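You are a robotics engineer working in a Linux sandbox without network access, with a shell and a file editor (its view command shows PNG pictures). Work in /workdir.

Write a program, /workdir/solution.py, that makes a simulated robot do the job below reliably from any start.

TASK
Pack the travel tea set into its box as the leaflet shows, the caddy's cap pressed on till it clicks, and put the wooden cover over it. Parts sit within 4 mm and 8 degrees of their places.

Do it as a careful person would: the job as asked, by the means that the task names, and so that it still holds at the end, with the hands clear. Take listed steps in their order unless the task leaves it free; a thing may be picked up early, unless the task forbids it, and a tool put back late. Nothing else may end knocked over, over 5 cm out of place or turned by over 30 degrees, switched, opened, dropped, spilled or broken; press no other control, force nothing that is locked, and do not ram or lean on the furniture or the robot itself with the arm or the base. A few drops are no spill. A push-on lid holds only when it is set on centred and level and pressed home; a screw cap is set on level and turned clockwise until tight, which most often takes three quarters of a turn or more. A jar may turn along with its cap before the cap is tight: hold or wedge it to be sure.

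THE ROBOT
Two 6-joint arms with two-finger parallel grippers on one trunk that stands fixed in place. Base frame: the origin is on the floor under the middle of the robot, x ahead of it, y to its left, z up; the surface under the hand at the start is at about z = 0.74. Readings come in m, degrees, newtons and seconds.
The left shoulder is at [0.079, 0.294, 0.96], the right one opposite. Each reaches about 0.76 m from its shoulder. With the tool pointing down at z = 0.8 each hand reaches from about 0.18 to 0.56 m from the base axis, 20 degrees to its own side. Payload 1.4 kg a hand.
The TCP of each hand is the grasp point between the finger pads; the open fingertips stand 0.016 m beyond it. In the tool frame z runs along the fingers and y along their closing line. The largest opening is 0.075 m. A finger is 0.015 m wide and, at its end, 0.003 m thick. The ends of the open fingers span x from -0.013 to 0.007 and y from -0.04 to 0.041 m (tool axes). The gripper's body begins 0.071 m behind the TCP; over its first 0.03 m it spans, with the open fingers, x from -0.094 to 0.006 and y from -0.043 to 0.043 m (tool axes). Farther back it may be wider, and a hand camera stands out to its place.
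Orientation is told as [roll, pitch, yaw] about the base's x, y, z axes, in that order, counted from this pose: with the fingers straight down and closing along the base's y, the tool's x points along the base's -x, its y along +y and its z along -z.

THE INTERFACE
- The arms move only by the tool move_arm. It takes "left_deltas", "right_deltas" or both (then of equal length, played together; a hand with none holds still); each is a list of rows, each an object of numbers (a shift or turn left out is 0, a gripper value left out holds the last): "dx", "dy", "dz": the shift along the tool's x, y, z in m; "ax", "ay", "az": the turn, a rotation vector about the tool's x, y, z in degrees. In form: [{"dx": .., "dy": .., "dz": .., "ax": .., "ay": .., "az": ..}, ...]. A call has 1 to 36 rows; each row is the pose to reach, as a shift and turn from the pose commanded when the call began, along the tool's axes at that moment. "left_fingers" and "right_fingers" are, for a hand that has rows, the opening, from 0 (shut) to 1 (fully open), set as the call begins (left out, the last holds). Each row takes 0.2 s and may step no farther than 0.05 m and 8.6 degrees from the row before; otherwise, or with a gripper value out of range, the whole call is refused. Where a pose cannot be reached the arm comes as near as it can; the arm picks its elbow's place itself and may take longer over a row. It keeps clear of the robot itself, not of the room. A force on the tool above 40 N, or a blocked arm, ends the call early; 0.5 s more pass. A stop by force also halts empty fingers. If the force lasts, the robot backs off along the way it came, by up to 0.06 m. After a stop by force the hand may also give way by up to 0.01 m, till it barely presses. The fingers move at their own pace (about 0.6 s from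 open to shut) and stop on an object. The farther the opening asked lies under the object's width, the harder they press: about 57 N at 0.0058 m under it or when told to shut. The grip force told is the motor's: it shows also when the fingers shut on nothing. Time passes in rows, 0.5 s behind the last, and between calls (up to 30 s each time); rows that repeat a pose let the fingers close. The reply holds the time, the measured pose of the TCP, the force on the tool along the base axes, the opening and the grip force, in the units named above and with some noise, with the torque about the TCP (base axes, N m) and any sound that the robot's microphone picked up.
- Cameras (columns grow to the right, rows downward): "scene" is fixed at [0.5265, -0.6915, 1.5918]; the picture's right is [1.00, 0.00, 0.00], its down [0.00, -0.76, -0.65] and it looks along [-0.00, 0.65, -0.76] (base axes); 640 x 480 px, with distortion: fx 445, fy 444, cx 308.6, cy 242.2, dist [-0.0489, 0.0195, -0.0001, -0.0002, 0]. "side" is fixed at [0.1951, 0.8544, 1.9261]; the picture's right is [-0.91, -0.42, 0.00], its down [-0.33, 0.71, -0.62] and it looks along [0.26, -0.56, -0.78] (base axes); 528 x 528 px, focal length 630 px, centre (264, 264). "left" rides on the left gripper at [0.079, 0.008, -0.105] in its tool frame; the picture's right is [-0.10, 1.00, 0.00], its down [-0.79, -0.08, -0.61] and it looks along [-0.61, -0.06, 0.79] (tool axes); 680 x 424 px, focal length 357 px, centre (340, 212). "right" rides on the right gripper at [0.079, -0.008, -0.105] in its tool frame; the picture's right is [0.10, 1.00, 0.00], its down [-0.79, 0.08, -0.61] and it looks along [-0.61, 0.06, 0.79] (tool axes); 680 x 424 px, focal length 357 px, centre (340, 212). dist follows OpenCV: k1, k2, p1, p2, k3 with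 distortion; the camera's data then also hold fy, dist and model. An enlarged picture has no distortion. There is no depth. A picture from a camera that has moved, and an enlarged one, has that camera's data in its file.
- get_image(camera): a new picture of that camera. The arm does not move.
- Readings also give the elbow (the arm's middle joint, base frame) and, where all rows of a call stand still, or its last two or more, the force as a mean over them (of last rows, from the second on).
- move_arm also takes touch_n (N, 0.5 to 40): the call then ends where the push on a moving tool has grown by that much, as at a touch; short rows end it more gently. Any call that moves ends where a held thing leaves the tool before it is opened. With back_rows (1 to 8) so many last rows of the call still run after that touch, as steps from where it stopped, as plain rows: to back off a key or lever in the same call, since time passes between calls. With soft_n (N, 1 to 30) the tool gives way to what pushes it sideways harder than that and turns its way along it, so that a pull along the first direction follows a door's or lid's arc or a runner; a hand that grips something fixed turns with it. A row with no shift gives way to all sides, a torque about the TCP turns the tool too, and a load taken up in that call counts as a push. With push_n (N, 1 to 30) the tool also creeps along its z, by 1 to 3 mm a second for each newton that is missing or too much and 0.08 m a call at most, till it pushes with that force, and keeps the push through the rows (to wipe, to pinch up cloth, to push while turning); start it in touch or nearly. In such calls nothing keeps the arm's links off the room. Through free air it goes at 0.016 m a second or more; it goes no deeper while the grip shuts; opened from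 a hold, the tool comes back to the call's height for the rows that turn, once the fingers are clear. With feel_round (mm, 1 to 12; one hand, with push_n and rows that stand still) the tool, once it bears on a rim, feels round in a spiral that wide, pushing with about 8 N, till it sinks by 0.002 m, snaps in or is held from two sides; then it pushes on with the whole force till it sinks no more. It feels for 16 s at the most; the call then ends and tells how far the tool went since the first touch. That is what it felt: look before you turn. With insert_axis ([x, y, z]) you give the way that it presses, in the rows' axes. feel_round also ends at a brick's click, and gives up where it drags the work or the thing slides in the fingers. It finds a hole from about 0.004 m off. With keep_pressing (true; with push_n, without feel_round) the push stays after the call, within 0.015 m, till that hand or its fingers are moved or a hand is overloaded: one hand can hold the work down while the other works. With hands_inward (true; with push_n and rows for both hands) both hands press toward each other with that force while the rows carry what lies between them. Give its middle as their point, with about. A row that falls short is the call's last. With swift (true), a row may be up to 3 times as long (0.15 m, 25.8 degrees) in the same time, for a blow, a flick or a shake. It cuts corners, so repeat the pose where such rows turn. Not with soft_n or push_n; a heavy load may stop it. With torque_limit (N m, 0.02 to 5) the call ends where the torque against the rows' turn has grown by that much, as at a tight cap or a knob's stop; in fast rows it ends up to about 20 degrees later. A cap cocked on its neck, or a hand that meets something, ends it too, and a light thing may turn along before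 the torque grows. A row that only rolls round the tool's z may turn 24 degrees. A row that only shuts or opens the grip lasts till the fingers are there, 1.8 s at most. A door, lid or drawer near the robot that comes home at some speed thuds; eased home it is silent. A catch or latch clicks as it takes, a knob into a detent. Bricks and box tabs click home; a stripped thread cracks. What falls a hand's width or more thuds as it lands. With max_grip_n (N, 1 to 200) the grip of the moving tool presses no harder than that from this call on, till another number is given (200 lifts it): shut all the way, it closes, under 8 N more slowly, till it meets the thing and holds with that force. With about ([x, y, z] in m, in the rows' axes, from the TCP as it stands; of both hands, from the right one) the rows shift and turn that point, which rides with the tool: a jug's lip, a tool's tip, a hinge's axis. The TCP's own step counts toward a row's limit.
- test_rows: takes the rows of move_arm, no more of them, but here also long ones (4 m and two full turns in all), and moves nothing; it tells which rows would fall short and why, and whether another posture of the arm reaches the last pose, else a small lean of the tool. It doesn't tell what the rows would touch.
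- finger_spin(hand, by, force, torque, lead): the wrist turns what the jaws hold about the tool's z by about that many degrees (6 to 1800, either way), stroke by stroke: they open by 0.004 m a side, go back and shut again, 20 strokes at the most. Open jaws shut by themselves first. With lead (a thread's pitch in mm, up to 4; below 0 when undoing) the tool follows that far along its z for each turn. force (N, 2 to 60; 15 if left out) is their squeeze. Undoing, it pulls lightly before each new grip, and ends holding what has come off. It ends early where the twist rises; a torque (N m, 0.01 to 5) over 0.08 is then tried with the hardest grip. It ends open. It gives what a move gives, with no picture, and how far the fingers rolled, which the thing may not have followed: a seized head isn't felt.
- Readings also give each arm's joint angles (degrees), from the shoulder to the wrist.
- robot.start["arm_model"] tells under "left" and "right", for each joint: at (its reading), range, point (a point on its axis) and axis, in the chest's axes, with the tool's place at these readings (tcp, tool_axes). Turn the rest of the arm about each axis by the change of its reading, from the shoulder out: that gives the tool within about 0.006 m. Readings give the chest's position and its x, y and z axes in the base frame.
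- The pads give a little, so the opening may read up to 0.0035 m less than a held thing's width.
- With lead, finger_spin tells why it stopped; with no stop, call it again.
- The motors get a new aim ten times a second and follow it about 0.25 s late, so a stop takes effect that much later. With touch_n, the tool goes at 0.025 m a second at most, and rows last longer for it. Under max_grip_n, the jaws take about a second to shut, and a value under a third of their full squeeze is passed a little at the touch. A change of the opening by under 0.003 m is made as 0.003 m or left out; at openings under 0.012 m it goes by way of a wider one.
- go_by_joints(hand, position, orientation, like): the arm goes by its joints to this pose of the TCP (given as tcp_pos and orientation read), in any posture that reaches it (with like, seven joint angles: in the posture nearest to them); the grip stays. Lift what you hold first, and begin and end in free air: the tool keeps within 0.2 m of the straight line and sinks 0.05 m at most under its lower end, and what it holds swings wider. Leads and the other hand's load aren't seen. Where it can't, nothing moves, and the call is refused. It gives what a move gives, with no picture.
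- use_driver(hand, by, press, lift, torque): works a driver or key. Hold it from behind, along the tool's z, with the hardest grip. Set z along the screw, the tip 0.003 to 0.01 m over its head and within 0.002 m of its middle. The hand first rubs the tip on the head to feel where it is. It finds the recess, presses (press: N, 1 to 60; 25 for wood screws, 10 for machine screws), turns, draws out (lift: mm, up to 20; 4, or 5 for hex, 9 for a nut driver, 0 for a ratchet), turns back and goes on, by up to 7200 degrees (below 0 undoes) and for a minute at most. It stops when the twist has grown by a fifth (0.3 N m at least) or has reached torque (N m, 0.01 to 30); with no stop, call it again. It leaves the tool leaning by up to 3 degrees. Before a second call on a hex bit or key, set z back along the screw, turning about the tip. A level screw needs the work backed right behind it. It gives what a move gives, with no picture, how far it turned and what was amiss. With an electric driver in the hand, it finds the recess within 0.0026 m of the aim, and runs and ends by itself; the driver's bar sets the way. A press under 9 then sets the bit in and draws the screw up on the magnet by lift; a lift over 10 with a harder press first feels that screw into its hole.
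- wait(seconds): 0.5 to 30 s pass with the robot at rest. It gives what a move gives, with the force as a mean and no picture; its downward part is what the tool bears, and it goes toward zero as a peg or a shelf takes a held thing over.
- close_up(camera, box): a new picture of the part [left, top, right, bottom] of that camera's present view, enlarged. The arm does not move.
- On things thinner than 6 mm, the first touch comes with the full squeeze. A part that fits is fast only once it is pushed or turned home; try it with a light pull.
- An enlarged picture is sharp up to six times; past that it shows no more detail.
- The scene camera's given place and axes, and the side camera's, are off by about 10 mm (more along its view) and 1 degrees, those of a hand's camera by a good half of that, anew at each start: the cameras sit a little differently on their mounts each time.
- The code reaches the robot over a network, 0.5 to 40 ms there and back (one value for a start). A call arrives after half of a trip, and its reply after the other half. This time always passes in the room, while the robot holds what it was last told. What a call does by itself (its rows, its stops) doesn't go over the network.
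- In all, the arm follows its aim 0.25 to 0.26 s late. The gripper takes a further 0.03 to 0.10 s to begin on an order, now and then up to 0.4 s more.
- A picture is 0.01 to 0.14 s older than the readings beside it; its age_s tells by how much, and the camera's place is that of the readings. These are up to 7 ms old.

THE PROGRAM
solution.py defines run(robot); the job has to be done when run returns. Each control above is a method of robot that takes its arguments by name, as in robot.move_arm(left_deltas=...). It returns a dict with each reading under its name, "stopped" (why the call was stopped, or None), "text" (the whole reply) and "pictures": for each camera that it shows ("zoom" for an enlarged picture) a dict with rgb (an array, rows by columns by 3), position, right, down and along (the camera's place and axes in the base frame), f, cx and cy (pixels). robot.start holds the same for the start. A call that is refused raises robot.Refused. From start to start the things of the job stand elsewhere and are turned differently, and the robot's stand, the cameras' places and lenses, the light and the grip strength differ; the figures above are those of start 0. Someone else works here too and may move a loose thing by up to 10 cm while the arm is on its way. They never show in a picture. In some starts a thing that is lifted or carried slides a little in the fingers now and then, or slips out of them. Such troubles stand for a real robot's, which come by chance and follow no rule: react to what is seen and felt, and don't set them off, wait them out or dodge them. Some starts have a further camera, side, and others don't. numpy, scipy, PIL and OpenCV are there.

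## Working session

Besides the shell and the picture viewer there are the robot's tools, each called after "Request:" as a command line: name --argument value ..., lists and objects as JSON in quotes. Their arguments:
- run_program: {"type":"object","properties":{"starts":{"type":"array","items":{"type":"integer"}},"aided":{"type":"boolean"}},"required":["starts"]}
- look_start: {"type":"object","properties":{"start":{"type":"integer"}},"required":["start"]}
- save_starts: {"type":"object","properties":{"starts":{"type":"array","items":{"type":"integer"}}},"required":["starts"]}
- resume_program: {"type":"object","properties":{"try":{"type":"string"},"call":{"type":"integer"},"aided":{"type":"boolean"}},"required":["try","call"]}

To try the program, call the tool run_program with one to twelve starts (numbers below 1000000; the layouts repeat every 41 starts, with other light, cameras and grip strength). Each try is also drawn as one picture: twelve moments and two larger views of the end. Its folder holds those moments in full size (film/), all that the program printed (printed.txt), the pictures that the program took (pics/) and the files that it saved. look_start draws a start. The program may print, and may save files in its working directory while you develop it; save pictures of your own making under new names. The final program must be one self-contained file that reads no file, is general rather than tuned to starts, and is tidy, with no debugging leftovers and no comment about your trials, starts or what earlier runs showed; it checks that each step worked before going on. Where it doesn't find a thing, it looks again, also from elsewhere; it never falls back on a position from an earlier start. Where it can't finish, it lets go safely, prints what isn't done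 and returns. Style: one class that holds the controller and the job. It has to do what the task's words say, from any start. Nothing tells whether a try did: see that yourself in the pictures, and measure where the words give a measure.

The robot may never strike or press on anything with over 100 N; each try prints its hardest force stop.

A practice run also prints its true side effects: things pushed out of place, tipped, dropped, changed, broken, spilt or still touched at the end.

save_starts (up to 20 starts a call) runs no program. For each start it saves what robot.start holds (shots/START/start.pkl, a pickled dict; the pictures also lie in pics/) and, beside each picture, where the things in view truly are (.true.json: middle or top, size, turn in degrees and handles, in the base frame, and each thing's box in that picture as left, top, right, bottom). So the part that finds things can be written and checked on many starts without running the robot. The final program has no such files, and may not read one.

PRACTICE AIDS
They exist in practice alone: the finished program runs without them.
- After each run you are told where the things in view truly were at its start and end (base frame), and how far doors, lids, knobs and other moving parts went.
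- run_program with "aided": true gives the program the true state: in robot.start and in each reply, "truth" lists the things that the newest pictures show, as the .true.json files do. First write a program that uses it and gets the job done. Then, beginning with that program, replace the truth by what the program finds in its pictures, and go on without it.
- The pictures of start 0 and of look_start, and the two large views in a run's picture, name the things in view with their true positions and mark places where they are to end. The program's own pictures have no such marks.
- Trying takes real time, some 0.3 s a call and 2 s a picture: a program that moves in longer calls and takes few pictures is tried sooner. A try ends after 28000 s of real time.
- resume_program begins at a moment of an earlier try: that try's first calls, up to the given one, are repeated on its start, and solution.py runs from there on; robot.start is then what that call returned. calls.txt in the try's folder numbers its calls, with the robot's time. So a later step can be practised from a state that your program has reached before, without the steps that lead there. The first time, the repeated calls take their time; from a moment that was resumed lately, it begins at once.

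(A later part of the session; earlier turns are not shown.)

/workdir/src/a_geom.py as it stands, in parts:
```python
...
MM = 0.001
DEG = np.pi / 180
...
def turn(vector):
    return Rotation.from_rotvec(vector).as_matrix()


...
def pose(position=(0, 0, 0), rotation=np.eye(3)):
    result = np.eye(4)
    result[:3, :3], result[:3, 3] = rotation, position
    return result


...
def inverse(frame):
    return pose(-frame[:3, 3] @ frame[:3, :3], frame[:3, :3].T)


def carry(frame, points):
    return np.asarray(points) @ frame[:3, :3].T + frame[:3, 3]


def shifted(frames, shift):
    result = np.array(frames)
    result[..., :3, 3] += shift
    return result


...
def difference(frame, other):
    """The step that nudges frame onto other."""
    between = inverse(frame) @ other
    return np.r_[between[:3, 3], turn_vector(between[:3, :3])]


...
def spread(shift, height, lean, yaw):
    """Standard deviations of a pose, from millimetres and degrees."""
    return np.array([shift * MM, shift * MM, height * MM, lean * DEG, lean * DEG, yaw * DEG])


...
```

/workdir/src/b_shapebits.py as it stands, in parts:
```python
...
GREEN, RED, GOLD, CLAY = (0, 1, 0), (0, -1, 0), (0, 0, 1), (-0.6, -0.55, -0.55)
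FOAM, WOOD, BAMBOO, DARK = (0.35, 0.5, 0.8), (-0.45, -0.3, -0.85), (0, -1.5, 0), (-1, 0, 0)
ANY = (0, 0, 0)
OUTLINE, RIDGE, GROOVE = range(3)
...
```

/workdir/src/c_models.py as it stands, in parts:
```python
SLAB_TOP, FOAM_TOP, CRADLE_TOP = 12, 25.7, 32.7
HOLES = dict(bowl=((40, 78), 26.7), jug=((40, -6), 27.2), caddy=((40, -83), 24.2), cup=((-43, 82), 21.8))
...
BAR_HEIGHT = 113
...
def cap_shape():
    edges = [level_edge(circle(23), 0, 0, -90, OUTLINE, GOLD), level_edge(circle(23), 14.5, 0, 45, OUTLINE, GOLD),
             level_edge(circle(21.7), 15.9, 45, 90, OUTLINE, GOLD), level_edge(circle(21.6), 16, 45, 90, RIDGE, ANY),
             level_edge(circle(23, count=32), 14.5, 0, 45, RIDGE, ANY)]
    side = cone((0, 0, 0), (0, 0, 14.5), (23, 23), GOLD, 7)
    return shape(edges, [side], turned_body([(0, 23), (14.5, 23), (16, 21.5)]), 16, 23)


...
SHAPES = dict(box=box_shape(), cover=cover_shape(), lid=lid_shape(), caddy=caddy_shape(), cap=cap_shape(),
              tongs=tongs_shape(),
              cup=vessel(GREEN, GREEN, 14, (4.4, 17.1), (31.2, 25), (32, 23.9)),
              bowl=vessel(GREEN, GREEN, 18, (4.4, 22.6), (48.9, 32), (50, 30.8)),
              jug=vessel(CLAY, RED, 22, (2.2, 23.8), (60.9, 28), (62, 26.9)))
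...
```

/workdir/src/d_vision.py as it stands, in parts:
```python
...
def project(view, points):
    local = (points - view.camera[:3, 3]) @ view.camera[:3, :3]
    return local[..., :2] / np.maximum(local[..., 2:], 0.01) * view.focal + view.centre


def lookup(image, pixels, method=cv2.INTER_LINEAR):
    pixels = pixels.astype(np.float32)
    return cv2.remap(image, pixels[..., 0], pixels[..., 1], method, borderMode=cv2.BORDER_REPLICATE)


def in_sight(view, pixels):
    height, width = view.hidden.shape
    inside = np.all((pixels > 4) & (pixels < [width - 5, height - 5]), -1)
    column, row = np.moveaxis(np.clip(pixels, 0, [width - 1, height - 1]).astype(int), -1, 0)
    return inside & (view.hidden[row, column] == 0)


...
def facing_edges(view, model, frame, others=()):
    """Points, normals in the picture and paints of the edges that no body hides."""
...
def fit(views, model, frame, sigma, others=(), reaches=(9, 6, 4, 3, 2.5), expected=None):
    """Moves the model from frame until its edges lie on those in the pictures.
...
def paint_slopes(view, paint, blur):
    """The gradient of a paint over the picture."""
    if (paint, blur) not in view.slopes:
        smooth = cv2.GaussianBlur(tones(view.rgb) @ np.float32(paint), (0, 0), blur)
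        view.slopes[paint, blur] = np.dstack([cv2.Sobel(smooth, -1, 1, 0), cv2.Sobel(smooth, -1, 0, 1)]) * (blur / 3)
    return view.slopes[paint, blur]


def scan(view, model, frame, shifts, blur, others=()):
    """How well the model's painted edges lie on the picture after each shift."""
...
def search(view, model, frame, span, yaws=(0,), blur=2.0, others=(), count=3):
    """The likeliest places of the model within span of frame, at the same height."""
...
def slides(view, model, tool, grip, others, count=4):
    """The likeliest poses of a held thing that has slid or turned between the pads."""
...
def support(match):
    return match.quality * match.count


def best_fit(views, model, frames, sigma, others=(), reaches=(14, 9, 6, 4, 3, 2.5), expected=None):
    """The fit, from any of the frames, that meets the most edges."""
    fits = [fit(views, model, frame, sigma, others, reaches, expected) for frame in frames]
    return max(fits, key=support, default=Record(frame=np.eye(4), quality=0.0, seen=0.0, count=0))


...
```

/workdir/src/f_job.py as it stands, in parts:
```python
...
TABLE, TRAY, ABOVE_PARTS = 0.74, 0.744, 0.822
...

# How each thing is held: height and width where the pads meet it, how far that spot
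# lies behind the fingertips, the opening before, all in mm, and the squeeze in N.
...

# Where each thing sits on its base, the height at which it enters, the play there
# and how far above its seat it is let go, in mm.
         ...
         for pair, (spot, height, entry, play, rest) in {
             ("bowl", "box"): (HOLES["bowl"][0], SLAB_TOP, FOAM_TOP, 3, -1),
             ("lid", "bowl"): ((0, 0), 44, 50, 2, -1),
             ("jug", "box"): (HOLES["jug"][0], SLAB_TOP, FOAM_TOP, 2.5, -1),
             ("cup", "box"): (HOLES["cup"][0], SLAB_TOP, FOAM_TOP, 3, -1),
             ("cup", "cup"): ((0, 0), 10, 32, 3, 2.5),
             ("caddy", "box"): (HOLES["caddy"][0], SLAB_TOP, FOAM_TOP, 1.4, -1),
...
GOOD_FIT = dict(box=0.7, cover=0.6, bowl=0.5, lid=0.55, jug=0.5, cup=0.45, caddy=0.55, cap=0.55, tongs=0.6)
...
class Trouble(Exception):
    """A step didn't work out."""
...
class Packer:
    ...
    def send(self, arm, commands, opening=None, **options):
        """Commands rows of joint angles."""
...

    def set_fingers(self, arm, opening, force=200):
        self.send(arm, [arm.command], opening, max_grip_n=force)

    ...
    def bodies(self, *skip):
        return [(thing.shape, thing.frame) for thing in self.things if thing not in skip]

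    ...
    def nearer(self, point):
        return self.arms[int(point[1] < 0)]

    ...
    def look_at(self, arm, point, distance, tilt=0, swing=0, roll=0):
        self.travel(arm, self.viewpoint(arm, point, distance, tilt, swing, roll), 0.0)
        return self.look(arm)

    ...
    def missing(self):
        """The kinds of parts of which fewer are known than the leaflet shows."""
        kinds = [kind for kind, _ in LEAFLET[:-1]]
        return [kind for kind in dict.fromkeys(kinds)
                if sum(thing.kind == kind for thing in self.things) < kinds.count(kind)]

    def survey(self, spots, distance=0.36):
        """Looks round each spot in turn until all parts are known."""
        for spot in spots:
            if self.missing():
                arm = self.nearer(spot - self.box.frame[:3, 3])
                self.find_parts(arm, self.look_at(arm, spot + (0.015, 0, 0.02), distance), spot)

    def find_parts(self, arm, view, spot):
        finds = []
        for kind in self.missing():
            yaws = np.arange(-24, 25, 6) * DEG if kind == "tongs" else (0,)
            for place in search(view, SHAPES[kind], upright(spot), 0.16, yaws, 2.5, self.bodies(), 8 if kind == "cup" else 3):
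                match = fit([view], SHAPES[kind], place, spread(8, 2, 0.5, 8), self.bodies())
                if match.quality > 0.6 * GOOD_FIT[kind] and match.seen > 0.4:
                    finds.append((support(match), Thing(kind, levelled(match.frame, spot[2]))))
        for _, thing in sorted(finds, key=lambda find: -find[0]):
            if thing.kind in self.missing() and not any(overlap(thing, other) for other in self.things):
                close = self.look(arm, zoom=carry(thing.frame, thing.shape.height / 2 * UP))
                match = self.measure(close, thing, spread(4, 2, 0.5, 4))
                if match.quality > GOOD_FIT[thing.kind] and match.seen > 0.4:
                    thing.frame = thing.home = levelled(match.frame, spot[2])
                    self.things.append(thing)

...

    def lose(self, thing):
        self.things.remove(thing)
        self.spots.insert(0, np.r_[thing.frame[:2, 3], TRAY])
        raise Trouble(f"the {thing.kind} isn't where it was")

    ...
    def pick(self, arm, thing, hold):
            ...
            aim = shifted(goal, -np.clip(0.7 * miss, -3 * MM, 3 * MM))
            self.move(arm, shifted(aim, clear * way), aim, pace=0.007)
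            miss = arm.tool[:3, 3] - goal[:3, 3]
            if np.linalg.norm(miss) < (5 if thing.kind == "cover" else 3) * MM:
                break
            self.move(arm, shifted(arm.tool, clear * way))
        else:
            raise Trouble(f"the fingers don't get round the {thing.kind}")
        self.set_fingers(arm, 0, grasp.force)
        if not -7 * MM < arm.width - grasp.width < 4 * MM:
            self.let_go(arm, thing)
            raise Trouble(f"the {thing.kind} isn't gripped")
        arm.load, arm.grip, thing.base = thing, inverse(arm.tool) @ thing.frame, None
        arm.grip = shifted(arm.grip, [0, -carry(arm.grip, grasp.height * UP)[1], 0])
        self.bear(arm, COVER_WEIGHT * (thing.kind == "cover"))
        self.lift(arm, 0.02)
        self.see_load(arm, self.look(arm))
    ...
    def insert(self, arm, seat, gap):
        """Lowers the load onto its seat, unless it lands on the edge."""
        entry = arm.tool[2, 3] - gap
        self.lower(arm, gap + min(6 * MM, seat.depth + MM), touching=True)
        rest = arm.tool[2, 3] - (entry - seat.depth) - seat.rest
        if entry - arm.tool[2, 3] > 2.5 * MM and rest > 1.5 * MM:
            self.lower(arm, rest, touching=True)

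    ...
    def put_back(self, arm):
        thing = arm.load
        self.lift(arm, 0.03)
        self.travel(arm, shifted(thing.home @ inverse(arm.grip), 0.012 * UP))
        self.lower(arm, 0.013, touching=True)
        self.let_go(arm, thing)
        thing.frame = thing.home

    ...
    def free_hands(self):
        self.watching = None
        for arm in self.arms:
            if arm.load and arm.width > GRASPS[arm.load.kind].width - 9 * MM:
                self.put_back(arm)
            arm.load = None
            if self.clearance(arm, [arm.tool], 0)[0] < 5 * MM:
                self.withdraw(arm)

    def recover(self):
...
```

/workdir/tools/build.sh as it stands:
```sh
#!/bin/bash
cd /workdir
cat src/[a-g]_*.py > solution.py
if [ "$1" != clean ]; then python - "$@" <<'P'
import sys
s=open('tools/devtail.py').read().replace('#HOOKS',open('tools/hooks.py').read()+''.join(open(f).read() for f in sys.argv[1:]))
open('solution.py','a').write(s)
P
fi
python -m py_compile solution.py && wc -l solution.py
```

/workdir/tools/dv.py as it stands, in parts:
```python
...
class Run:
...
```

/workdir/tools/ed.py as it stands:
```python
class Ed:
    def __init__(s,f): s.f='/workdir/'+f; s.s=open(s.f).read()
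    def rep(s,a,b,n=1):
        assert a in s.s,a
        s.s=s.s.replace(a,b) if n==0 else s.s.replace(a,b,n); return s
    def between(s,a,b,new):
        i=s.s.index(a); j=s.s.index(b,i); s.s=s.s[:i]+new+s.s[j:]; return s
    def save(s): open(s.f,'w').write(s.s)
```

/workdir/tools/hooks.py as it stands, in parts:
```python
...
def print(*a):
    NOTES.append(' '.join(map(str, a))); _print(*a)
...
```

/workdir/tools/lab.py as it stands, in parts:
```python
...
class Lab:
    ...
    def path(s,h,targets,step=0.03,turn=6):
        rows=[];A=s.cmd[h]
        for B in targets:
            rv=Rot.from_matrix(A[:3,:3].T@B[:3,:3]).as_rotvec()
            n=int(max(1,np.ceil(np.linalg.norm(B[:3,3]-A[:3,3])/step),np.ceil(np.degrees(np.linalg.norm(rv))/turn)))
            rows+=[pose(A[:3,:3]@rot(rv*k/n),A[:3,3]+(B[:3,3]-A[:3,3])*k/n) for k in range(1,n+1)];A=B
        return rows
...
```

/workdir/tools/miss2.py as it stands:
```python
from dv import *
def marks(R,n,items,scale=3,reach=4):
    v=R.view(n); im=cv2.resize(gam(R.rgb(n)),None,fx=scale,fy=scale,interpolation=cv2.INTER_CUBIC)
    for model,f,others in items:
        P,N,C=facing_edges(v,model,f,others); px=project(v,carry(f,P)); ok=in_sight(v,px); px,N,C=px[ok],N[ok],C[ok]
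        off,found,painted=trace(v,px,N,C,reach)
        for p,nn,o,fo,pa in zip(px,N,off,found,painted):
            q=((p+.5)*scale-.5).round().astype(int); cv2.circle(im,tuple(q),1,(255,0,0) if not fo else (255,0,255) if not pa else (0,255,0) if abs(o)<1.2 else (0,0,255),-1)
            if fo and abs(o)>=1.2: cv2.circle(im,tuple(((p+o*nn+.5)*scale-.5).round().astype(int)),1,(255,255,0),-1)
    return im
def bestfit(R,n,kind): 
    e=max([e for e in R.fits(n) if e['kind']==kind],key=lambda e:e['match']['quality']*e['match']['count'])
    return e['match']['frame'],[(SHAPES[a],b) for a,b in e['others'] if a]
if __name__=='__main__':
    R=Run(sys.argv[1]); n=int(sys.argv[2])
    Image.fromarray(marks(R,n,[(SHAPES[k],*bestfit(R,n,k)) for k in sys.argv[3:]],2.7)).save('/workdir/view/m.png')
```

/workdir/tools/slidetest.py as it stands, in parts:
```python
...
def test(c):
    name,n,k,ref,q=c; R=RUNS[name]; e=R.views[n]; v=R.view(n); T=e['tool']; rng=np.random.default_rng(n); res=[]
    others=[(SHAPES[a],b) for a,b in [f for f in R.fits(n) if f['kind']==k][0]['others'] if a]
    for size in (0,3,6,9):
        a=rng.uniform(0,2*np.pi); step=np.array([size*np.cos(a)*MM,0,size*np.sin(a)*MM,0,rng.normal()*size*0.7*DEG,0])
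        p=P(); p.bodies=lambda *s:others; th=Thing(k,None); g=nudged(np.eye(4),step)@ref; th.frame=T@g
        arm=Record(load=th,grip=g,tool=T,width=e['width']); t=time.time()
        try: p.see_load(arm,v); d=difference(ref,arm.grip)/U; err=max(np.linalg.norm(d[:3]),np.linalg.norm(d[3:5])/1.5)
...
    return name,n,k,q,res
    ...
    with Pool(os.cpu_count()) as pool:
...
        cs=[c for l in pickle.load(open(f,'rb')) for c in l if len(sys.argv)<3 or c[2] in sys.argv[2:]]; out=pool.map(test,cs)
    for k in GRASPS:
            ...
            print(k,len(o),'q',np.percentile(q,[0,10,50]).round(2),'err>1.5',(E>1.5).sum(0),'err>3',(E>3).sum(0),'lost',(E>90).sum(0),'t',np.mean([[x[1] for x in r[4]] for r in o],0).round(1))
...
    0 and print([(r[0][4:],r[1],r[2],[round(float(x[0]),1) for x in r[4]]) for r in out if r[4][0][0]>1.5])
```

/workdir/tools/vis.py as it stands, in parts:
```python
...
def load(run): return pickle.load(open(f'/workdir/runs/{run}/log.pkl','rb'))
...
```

```bash
cd /workdir/tools && python - <<'P'
s=open('slidetest.py').read()
s=s.replace("""        except Trouble: err=99
        res.append((err,time.time()-t))""","""        except Trouble: err=99; d=np.zeros(6)
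        m=fit([v],SHAPES[k],T@arm.grip,spread(.1,.1,.1,.1),others,(2.5,))
        dd=(difference(np.eye(4),arm.grip@inverse(ref))/U)[[0,2,4]]
        res.append((err,time.time()-t,f"{name[4:]} {n} {k} size {size} qref {q:.2f} q {m.quality:.2f} s {m.seen:.2f} n {m.count} err {dd.round(1)} put {(step/U)[[0,2,4]].round(1)}"))""")
s=s.replace("""    print([(r[0]""","""    for r in out:
        for x in r[4]:
            if x[0]>3: print(x[2])
    0 and print([(r[0]""")
s=s.replace("""cs=[c for l in pool.map(cases,names) for c in l if""","""f='/tmp/cases_'+'_'.join(names)+'.pkl'
        if not os.path.exists(f): pickle.dump(pool.map(cases,names),open(f,'wb'))
        cs=[c for l in pickle.load(open(f,'rb')) for c in l if""")
open('slidetest.py','w').write(s)
P
export OMP_NUM_THREADS=1 OPENBLAS_NUM_THREADS=1; python slidetest.py 022_start3,022_start4,022_start6,022_start7,022_start15 cup jug cap | cut -c1-130
```

```text
jug 24 q [0.77 0.82 0.91] err>1.5 [0 4 6 8] err>3 [0 1 4 7] lost [0 0 0 0] t [1.  1.  1.  0.9]
cup 78 q [0.77 0.81 0.89] err>1.5 [ 1  2 11 17] err>3 [ 1  2 11 15] lost [0 0 0 1] t [1.1 1.  1.  1. ]
cap 16 q [0.63 0.66 0.71] err>1.5 [0 1 3 5] err>3 [0 1 3 5] lost [0 0 0 0] t [0.9 0.9 0.9 0.9]
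start3 105 jug size 9 qref 0.85 q 0.71 s 0.65 n 58 err [ 6.3 -7.5  3.4] put [ 6.7 -6.   5.1]
start3 108 jug size 6 qref 0.94 q 0.67 s 0.74 n 51 err [-2.5  6.9  6.1] put [0.4 6.  4.6]
start3 147 cup size 6 qref 0.86 q 0.81 s 0.55 n 44 err [ 3.4 -2.6 -0.9] put [ 1.  -5.9  1.8]
start3 147 cup size 9 qref 0.86 q 0.63 s 0.71 n 57 err [ 9.  -0.9  0.8] put [ 7.3  5.3 -2.6]
start3 162 cup size 9 qref 0.90 q 0.52 s 1.00 n 65 err [10.7 19.7 24.9] put [ 0.5  9.  11. ]
start3 165 cup size 9 qref 0.86 q 0.57 s 0.80 n 58 err [9.8 3.5 8.5] put [ 6.8  5.9 -2.9]
start3 183 cup size 6 qref 0.85 q 0.51 s 0.59 n 31 err [ 1.8 -6.5 -9.8] put [ 0.8 -5.9 -8.3]
start3 183 cup size 9 qref 0.85 q 0.54 s 0.63 n 43 err [ 11.5 -12.8   6.5] put [ 5.7 -7.  10.5]
start4 107 jug size 9 qref 0.91 q 0.68 s 0.73 n 63 err [-3.3 -0.1  5.4] put [-7.8  4.6 10. ]
start4 112 jug size 6 qref 0.92 q 0.72 s 0.72 n 53 err [-1.7  5.5  4.4] put [5.3 2.8 9.3]
start4 133 cup size 3 qref 0.79 q 0.71 s 0.78 n 72 err [-2.2  3.5 -1.8] put [-1.9  2.3 -2.6]
start4 133 cup size 6 qref 0.79 q 0.66 s 0.75 n 64 err [-3.7  1.1  4.8] put [-4.9 -3.5  3.3]
start4 133 cup size 9 qref 0.79 q 0.69 s 0.78 n 70 err [-2.2  3.5 -1.8] put [  4.   -8.1 -12. ]
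start4 146 cup size 9 qref 0.88 q 0.17 s 0.79 n 17 err [ 6.9  5.8 -7.4] put [ 6.9  5.8 -7.4]
start4 176 cup size 3 qref 0.85 q 0.74 s 0.63 n 46 err [ 2.3 -3.2  1.3] put [ 2.7 -1.2  3.5]
start4 176 cup size 6 qref 0.85 q 0.63 s 0.63 n 42 err [  1.7  -6.8 -10.7] put [  2.6  -5.4 -11.4]
start4 176 cup size 9 qref 0.85 q 0.61 s 0.64 n 43 err [ 4.1 -6.8  2. ] put [ 3.8 -8.1 -3.1]
start4 193 cup size 9 qref 0.83 q 0.48 s 0.70 n 41 err [-10.3 -14.1  28.2] put [-9.   0.9 13.3]
start4 236 cap size 9 qref 0.66 q 0.57 s 0.65 n 37 err [-4.   8.4  4.3] put [ 6.9  5.8 -7.6]
start6 98 jug size 9 qref 0.98 q 0.78 s 0.76 n 76 err [-2.4  4.6  1.8] put [-1.7  8.8  3.7]
start6 102 jug size 6 qref 0.88 q 0.65 s 0.70 n 57 err [-1.6 -2.4  6.2] put [-2.4 -5.5  3.6]
start6 104 jug size 9 qref 0.79 q 0.72 s 0.66 n 60 err [  9.9 -10.4   1.8] put [-0.8 -9.  -1.8]
start6 151 jug size 9 qref 0.84 q 0.56 s 0.73 n 52 err [11.  -1.6  1.5] put [ 9.   0.4 -1.3]
start6 153 jug size 3 qref 0.83 q 0.67 s 0.67 n 57 err [ 7.6 -8.3  1.1] put [2.3 1.9 1.5]
start6 156 jug size 9 qref 0.91 q 0.63 s 0.70 n 51 err [ 0.9  2.  -4.3] put [ 8.2 -3.7 10.4]
start6 223 cup size 0 qref 0.81 q 0.84 s 0.88 n 36 err [ 3.9 13.2  3.4] put [ 0. -0. -0.]
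start6 223 cup size 6 qref 0.81 q 0.64 s 0.62 n 37 err [-2.4  0.4  3.9] put [-1.9 -5.7  2.2]
start6 238 cup size 9 qref 0.82 q 0.60 s 0.71 n 52 err [-12.3 -10.1  28.2] put [-5.3 -7.3 10.2]
start6 240 cup size 9 qref 0.83 q 0.54 s 0.76 n 56 err [  2.9   3.7 -11.7] put [ 0.6  9.  -7.5]
start6 254 cup size 6 qref 0.81 q 0.65 s 0.80 n 66 err [-7.4  9.7 11.2] put [-5.3 -2.9 -4.8]
start7 199 cup size 6 qref 0.83 q 0.58 s 0.86 n 62 err [ 9.1  0.6 15.1] put [-5.7 -1.8 -3.5]
start7 199 cup size 9 qref 0.83 q 0.53 s 0.71 n 37 err [ 3.8  2.3 -9.7] put [-0.4  9.  -6.2]
start7 217 cup size 9 qref 0.81 q 0.57 s 0.74 n 53 err [ 6.3 -2.5 19.1] put [-4.2 -8.   5.5]
start7 251 cap size 6 qref 0.75 q 0.77 s 0.73 n 66 err [-4.8 10.3  6.9] put [-4.8 -3.6  0. ]
start7 251 cap size 9 qref 0.75 q 0.78 s 0.73 n 67 err [-4.9 10.5  6.9] put [3.1 8.4 1.4]
start7 253 cap size 3 qref 0.68 q 0.75 s 0.67 n 59 err [-2.1  4.5  3.4] put [2.6 1.5 4.2]
start7 253 cap size 6 qref 0.68 q 0.69 s 0.65 n 44 err [-3.6  7.3  4.1] put [ 6.   0.5 -5. ]
start7 253 cap size 9 qref 0.68 q 0.71 s 0.64 n 47 err [-3.4  6.4  2.6] put [-4.9 -7.5  5.2]
start7 255 cap size 6 qref 0.75 q 0.71 s 0.68 n 49 err [-4.   7.7  3.6] put [-4.9 -3.4  2. ]
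start7 255 cap size 9 qref 0.75 q 0.72 s 0.69 n 59 err [-2.8  5.8  3.7] put [ 5.9  6.8 -8.6]
start15 107 jug size 6 qref 0.91 q 0.60 s 0.81 n 52 err [-6.6  5.8  3.2] put [-6.   0.3  2.5]
start15 107 jug size 9 qref 0.91 q 0.64 s 0.75 n 32 err [-5.5  5.9  8.7] put [-7.8  4.6 10. ]
start15 128 cup size 6 qref 0.90 q 0.74 s 0.65 n 51 err [-1.8  3.  -1.5] put [ 5.3  2.9 -1.2]
start15 144 cup size 9 qref 0.77 q 0.45 s 0.75 n 43 err [ 5.9  3.7 27.8] put [ 8.4 -3.2  5.3]
start15 147 cup size 6 qref 0.77 q 0.69 s 0.57 n 40 err [ 2.5 -4.4  1.9] put [ 1.  -5.9  1.8]
start15 147 cup size 9 qref 0.77 q 0.58 s 0.77 n 40 err [ 4.4 11.5  1.8] put [ 7.3  5.3 -2.6]
start15 166 cup size 6 qref 0.81 q 0.59 s 0.71 n 51 err [ 9.7 -6.1 -7.4] put [ 5.6 -2.1 -2.7]
start15 166 cup size 9 qref 0.81 q 0.80 s 0.98 n 39 err [ 2.7 15.2 12.7] put [-8.3  3.6 -0.9]
start15 184 cup size 6 qref 0.84 q 0.53 s 0.72 n 37 err [ 4.   4.8 24. ] put [ 1.9 -5.7  7.8]
start15 219 cap size 9 qref 0.68 q 0.66 s 0.67 n 53 err [-3.2  7.2  4. ] put [8.7 2.3 4.6]
```

```bash
cd /workdir && python - <<'P'
import sys; sys.path.insert(0,'tools')
from ed import Ed
e=Ed('src/d_vision.py')
e.between('def scan(','def search(','''def scan(view, model, frame, shifts, blur, others=(), plain=False):
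    """How well the model's painted edges, and the plain ones too if asked, lie on the picture after each shift."""
    points, normals, paints = facing_edges(view, model, frame, others)
    used = np.flatnonzero(paints.any(1) | plain)
    used = used[::1 + len(used) // 100]
    total, shown = np.zeros(len(shifts)), np.zeros(len(shifts))
    for paint in set(map(tuple, paints[used])):
        rows = used[(paints[used] == paint).all(1)]
        pixels = project(view, carry(frame, points[rows]) + shifts[:, None])
        slopes = lookup(paint_slopes(view, paint if any(paint) else DARK, blur), pixels)
        length, clear = np.hypot(slopes[..., 0], slopes[..., 1]) + 1e-6, in_sight(view, pixels)
        cosine = np.einsum("snc,nc->sn", slopes, normals[rows]) / length
        cosine = cosine if any(paint) else np.abs(cosine)
        total += np.sum(clear * cosine * cosine * cosine * length / (length + 0.08), 1)
        shown += clear.sum(1)
    return total / np.maximum(shown, max(0.7 * len(used), 12))


''')
e.between('def slides(','def support(','''def slides(view, model, tool, grip, others, count=4):
    """The likeliest poses of a held thing that has slid or turned between the pads."""
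    along = np.array([-0.5, 0, 0.87])
    steps = [depth * along + height * np.cross(along, (0, 1, 0))
             for depth in range(-12, 13, 2) for height in np.arange(-12, 12.1, 0.5)]
    shifts, places = np.array(steps) @ tool[:3, :3].T * MM, []
    for angle in np.arange(-18, 19, 1.5):
        frame = tool @ pose(rotation=turn([0, angle * DEG, 0])) @ grip
        scores = scan(view, model, frame, shifts, 1.2, others, plain=True)
        places.append((scores.max(), shifted(frame, shifts[scores.argmax()])))
    return [place for _, place in sorted(places, key=lambda entry: -entry[0])[:count]]


''').save()
e=Ed('src/f_job.py')
e.between('''        slid = slides''','''        if match.quality < GOOD_FIT[thing.kind]:
            raise Trouble(f"the {thing.kind} can't be made out in''','''        if match.quality < 0.85:
            slid = slides(view, thing.shape, arm.tool, arm.grip, self.bodies(thing))
            other = best_fit([view], thing.shape, slid, sigma, self.bodies(thing), (4, 3, 2.5, 2.5))
            if other.quality > match.quality + 0.05 and other.count > 0.9 * match.count:
                match = other
''').save()
P
cd tools; export OMP_NUM_THREADS=1 OPENBLAS_NUM_THREADS=1; python slidetest.py 022_start3,022_start4,022_start6,022_start7,022_start15 | cut -c1-130
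```

```text
bowl 20 q [0.47 0.56 0.91] err>1.5 [4 4 5 5] err>3 [0 0 0 1] lost [0 0 0 0] t [0.3 0.3 0.6 0.9]
lid 20 q [0.84 0.86 0.9 ] err>1.5 [0 1 1 0] err>3 [0 1 0 0] lost [0 0 0 0] t [0.2 0.3 0.2 0.7]
jug 24 q [0.77 0.82 0.91] err>1.5 [0 2 1 3] err>3 [0 0 1 2] lost [0 0 0 0] t [0.5 0.5 0.7 0.9]
cup 78 q [0.77 0.81 0.89] err>1.5 [0 1 4 3] err>3 [0 0 3 1] lost [0 0 0 0] t [0.5 0.4 0.7 0.8]
caddy 16 q [0.91 0.93 0.98] err>1.5 [1 1 1 3] err>3 [0 1 0 2] lost [0 0 0 0] t [0.3 0.3 0.7 1. ]
cap 16 q [0.63 0.66 0.71] err>1.5 [0 1 3 7] err>3 [0 1 3 7] lost [0 0 0 0] t [0.9 0.8 0.8 0.9]
tongs 16 q [0.64 0.7  0.76] err>1.5 [3 3 6 3] err>3 [1 0 3 1] lost [0 0 0 0] t [0.9 0.9 0.9 1.1]
start3 66 bowl size 9 qref 0.87 q 0.52 s 0.82 n 51 err [-8.3  3.1  7.2] put [-8.3  3.4  7.1]
start3 108 jug size 9 qref 0.94 q 0.69 s 0.70 n 59 err [-1.9  2.1 -0.8] put [-8.9  1.3 -1.5]
start3 147 cup size 6 qref 0.86 q 0.81 s 0.55 n 44 err [ 3.4 -2.6 -0.9] put [ 1.  -5.9  1.8]
start3 147 cup size 9 qref 0.86 q 0.63 s 0.71 n 57 err [ 9.  -0.9  0.8] put [ 7.3  5.3 -2.6]
start3 199 caddy size 9 qref 0.91 q 0.70 s 0.62 n 54 err [ 3.1  7.7 -2.3] put [-0.4  9.  -6.2]
start3 202 caddy size 9 qref 0.92 q 0.82 s 0.59 n 61 err [-3.6  3.4 -2.4] put [-8.3 -3.5  4. ]
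start3 215 cap size 9 qref 0.73 q 0.62 s 0.67 n 49 err [-2.1  4.8  3. ] put [ -8.6   2.5 -12.2]
start3 242 tongs size 9 qref 0.64 q 0.74 s 0.77 n 86 err [ 6.5  1.3 -5.5] put [-2.6 -8.6  7. ]
start3 244 tongs size 6 qref 0.70 q 0.67 s 0.83 n 76 err [ 6.3  2.2 -6.2] put [0.1 6.  1.5]
start4 133 cup size 6 qref 0.79 q 0.66 s 0.75 n 64 err [-3.7  1.1  4.8] put [-4.9 -3.5  3.3]
start4 236 cap size 9 qref 0.66 q 0.59 s 0.67 n 41 err [-3.6  7.6  4. ] put [ 6.9  5.8 -7.6]
start4 238 cap size 9 qref 0.71 q 0.63 s 0.67 n 50 err [-1.7  3.5  2.1] put [-5.3 -7.3 10.2]
start6 80 lid size 3 qref 0.92 q 0.73 s 0.61 n 36 err [ 6.5 -0.5 -7.2] put [ 2.9  0.7 -2.5]
start6 223 cup size 6 qref 0.81 q 0.64 s 0.62 n 37 err [-2.4  0.4  3.9] put [-1.9 -5.7  2.2]
start7 235 caddy size 3 qref 0.95 q 0.86 s 0.68 n 88 err [-1.8  3.3  1.7] put [2.7 1.2 3.5]
start7 251 cap size 6 qref 0.75 q 0.71 s 0.78 n 65 err [-6.  13.   9.3] put [-4.8 -3.6  0. ]
start7 251 cap size 9 qref 0.75 q 0.78 s 0.74 n 67 err [-4.9 10.5  7.1] put [3.1 8.4 1.4]
start7 253 cap size 3 qref 0.68 q 0.75 s 0.67 n 59 err [-2.1  4.5  3.4] put [2.6 1.5 4.2]
start7 253 cap size 6 qref 0.68 q 0.71 s 0.64 n 47 err [-3.4  6.3  2.6] put [ 6.   0.5 -5. ]
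start7 253 cap size 9 qref 0.68 q 0.70 s 0.65 n 46 err [-3.5  7.1  4.2] put [-4.9 -7.5  5.2]
start7 255 cap size 6 qref 0.75 q 0.65 s 0.67 n 46 err [-3.6  7.5  4.8] put [-4.9 -3.4  2. ]
start7 255 cap size 9 qref 0.75 q 0.70 s 0.68 n 54 err [-3.1  6.4  4. ] put [ 5.9  6.8 -8.6]
start15 107 jug size 6 qref 0.91 q 0.60 s 0.81 n 52 err [-6.6  5.8  3.2] put [-6.   0.3  2.5]
start15 107 jug size 9 qref 0.91 q 0.70 s 0.69 n 30 err [-3.7  4.5 10.5] put [-7.8  4.6 10. ]
start15 219 cap size 9 qref 0.68 q 0.66 s 0.68 n 54 err [-3.3  7.5  4.1] put [8.7 2.3 4.6]
start15 243 tongs size 0 qref 0.76 q 0.79 s 0.63 n 81 err [ 0.8 -4.2  2. ] put [-0.  0.  0.]
start15 243 tongs size 6 qref 0.76 q 0.77 s 0.65 n 82 err [-0.4  3.   0.6] put [-1.5  5.8  6. ]
start15 245 tongs size 6 qref 0.72 q 0.74 s 0.65 n 78 err [-0.5  3.   0.5] put [-6.   0.6 -7. ]
```

```bash
cd /workdir/tools && cat > t.py <<'P'
from miss2 import *
cs=[c for l in pickle.load(open(glob.glob('/tmp/cases_*')[0],'rb')) for c in l]
ims=[]
for name,n in (('022_start7',251),('022_start7',253),('022_start15',219),('022_start3',215),('022_start4',60),('022_start4',58)):
    c=[c for c in cs if c[0]==name and c[1]==n][0]; R=Run(name); k=c[2]
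    ims.append(cv2.resize(marks(R,n,[(SHAPES[k],R.views[n]['tool']@c[3],bestfit(R,n,k)[1])],4)[(500 if k=='cap' else 300):1140,1060:1900][:(520 if k=='cap' else 840)],(840,520)))
Image.fromarray(np.vstack([np.hstack(ims[i:i+2]) for i in (0,2,4)])).save('/workdir/view/m.png')
P
python t.py
```

```text
(no output)
```

View /workdir/view/m.png

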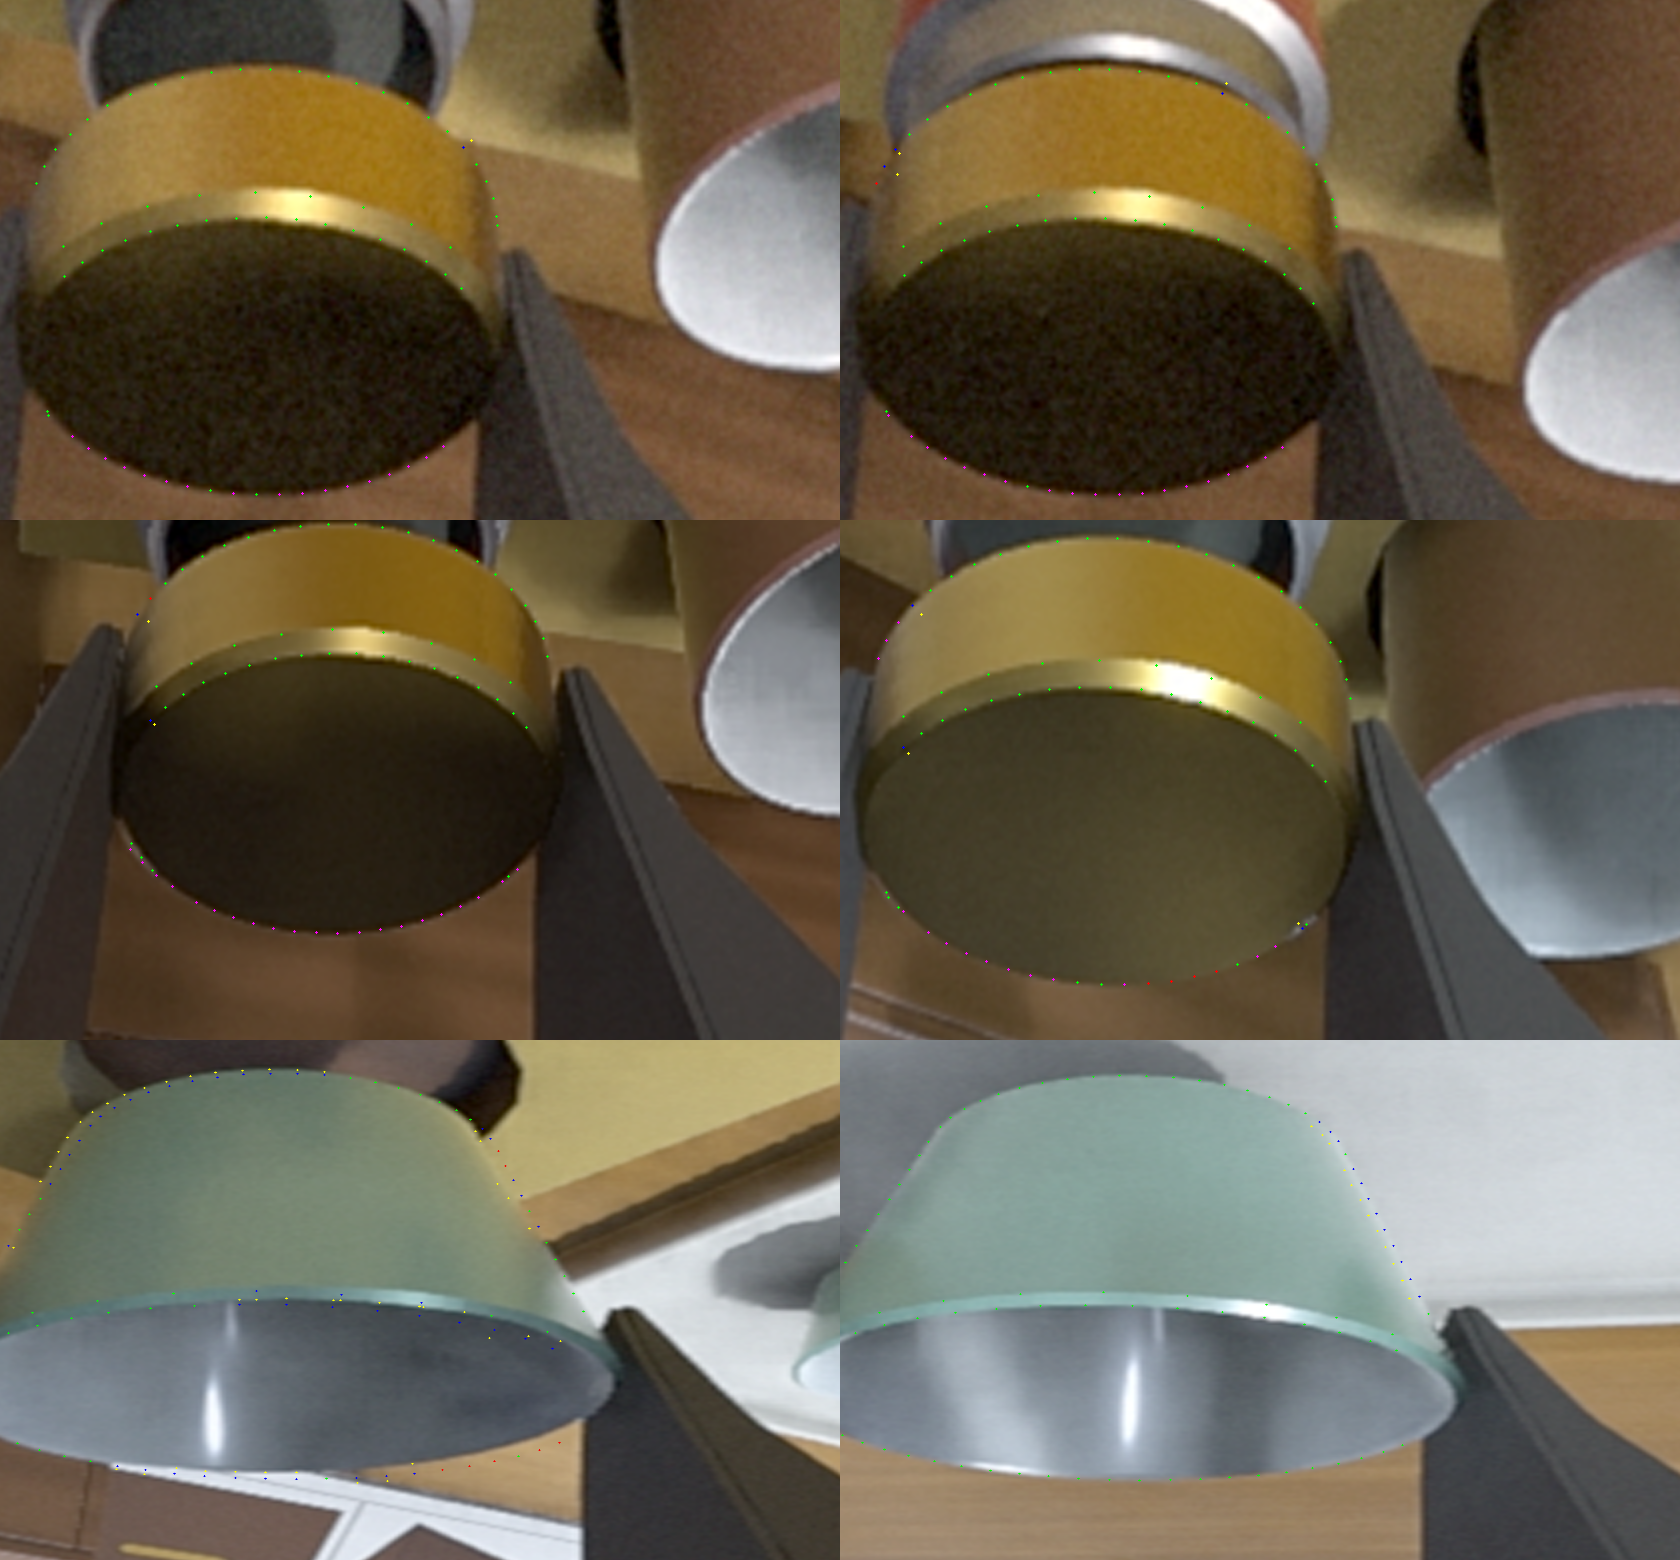

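```bash
cd /workdir && python - <<'P'
import sys; sys.path.insert(0,'tools')
from ed import Ed
e=Ed('src/b_shapebits.py')
e.rep('ANY = (0, 0, 0)','DULL_GOLD, ANY = (-0.3, 0.4, 0.7), (0, 0, 0)').save()
e=Ed('src/c_models.py')
e.rep('15.9, 45, 90, OUTLINE, GOLD)','15.9, 45, 90, OUTLINE, DULL_GOLD)').save()
e=Ed('src/f_job.py')
e.between('# How each thing is held','# Where each thing sits','''# How each thing is held, in mm: height and width where the pads meet it, how far
# that spot lies behind the fingertips, and the opening before.
GRASPS = {kind: Record(height=height * MM, width=width * MM, bite=bite * MM, opening=opening * MM)
          for kind, (height, width, bite, opening) in dict(
              bowl=(49, 64, 17, 75), lid=(25, 18, 9, 40), jug=(61, 56, 18, 75), cup=(31, 50, 12, 68),
              caddy=(39, 46, 13, 64), cap=(11, 46, 6, 62), tongs=(15, 16, 11, 36),
              cover=(BAR_HEIGHT, 12, 16, 29)).items()}

''')
e.rep('("cup", "cup"): ((0, 0), 10, 32, 3, 2.5)','("cup", "cup"): ((0, 0), 10, 32, 3, 5)')
e.rep('(HOLES["bowl"][0], SLAB_TOP, FOAM_TOP, 3, -1)','(HOLES["bowl"][0], SLAB_TOP, FOAM_TOP, 2.5, -1)')
e.rep('(HOLES["cup"][0], SLAB_TOP, FOAM_TOP, 3, -1)','(HOLES["cup"][0], SLAB_TOP, FOAM_TOP, 2.5, -1)')
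e.rep('''    def set_fingers(self, arm, opening, force=200):
        self.send(arm, [arm.command], opening, max_grip_n=force)''','''    def set_fingers(self, arm, opening):
        self.send(arm, [arm.command], opening)''')
e.rep('self.set_fingers(arm, 0, grasp.force)','self.set_fingers(arm, 0)')
e.between('    def survey(','    def find_parts(','''    def survey(self, spots):
        """Looks round each spot in turn, and then from other sides, until all parts are known."""
        for shift, distance, swing in ((0.015, 0.36, 0), (-0.05, 0.33, 15), (0.03, 0.33, -25), (0, 0.4, 35)):
            for spot in spots:
                if self.missing():
                    arm = self.nearer(spot - self.box.frame[:3, 3])
                    view = self.look_at(arm, spot + (shift, 0, 0.02), distance, swing=swing * arm.side)
                    self.find_parts(arm, view, spot)

''')
e.rep('''    def lose(self, thing):
        self.things.remove(thing)
        self.spots.insert(0, np.r_[thing.frame[:2, 3], TRAY])
''','''    def forget(self, thing):
        self.things.remove(thing)
        self.spots.insert(0, np.r_[thing.frame[:2, 3], TRAY])

    def lose(self, thing):
        self.forget(thing)
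''')
e.rep('''                self.put_back(arm)
            arm.load = None
''','''                self.put_back(arm)
            elif arm.load:
                self.forget(arm.load)
            arm.load = None
''').save()
P
tools/build.sh
```

```text
1640 solution.py
```

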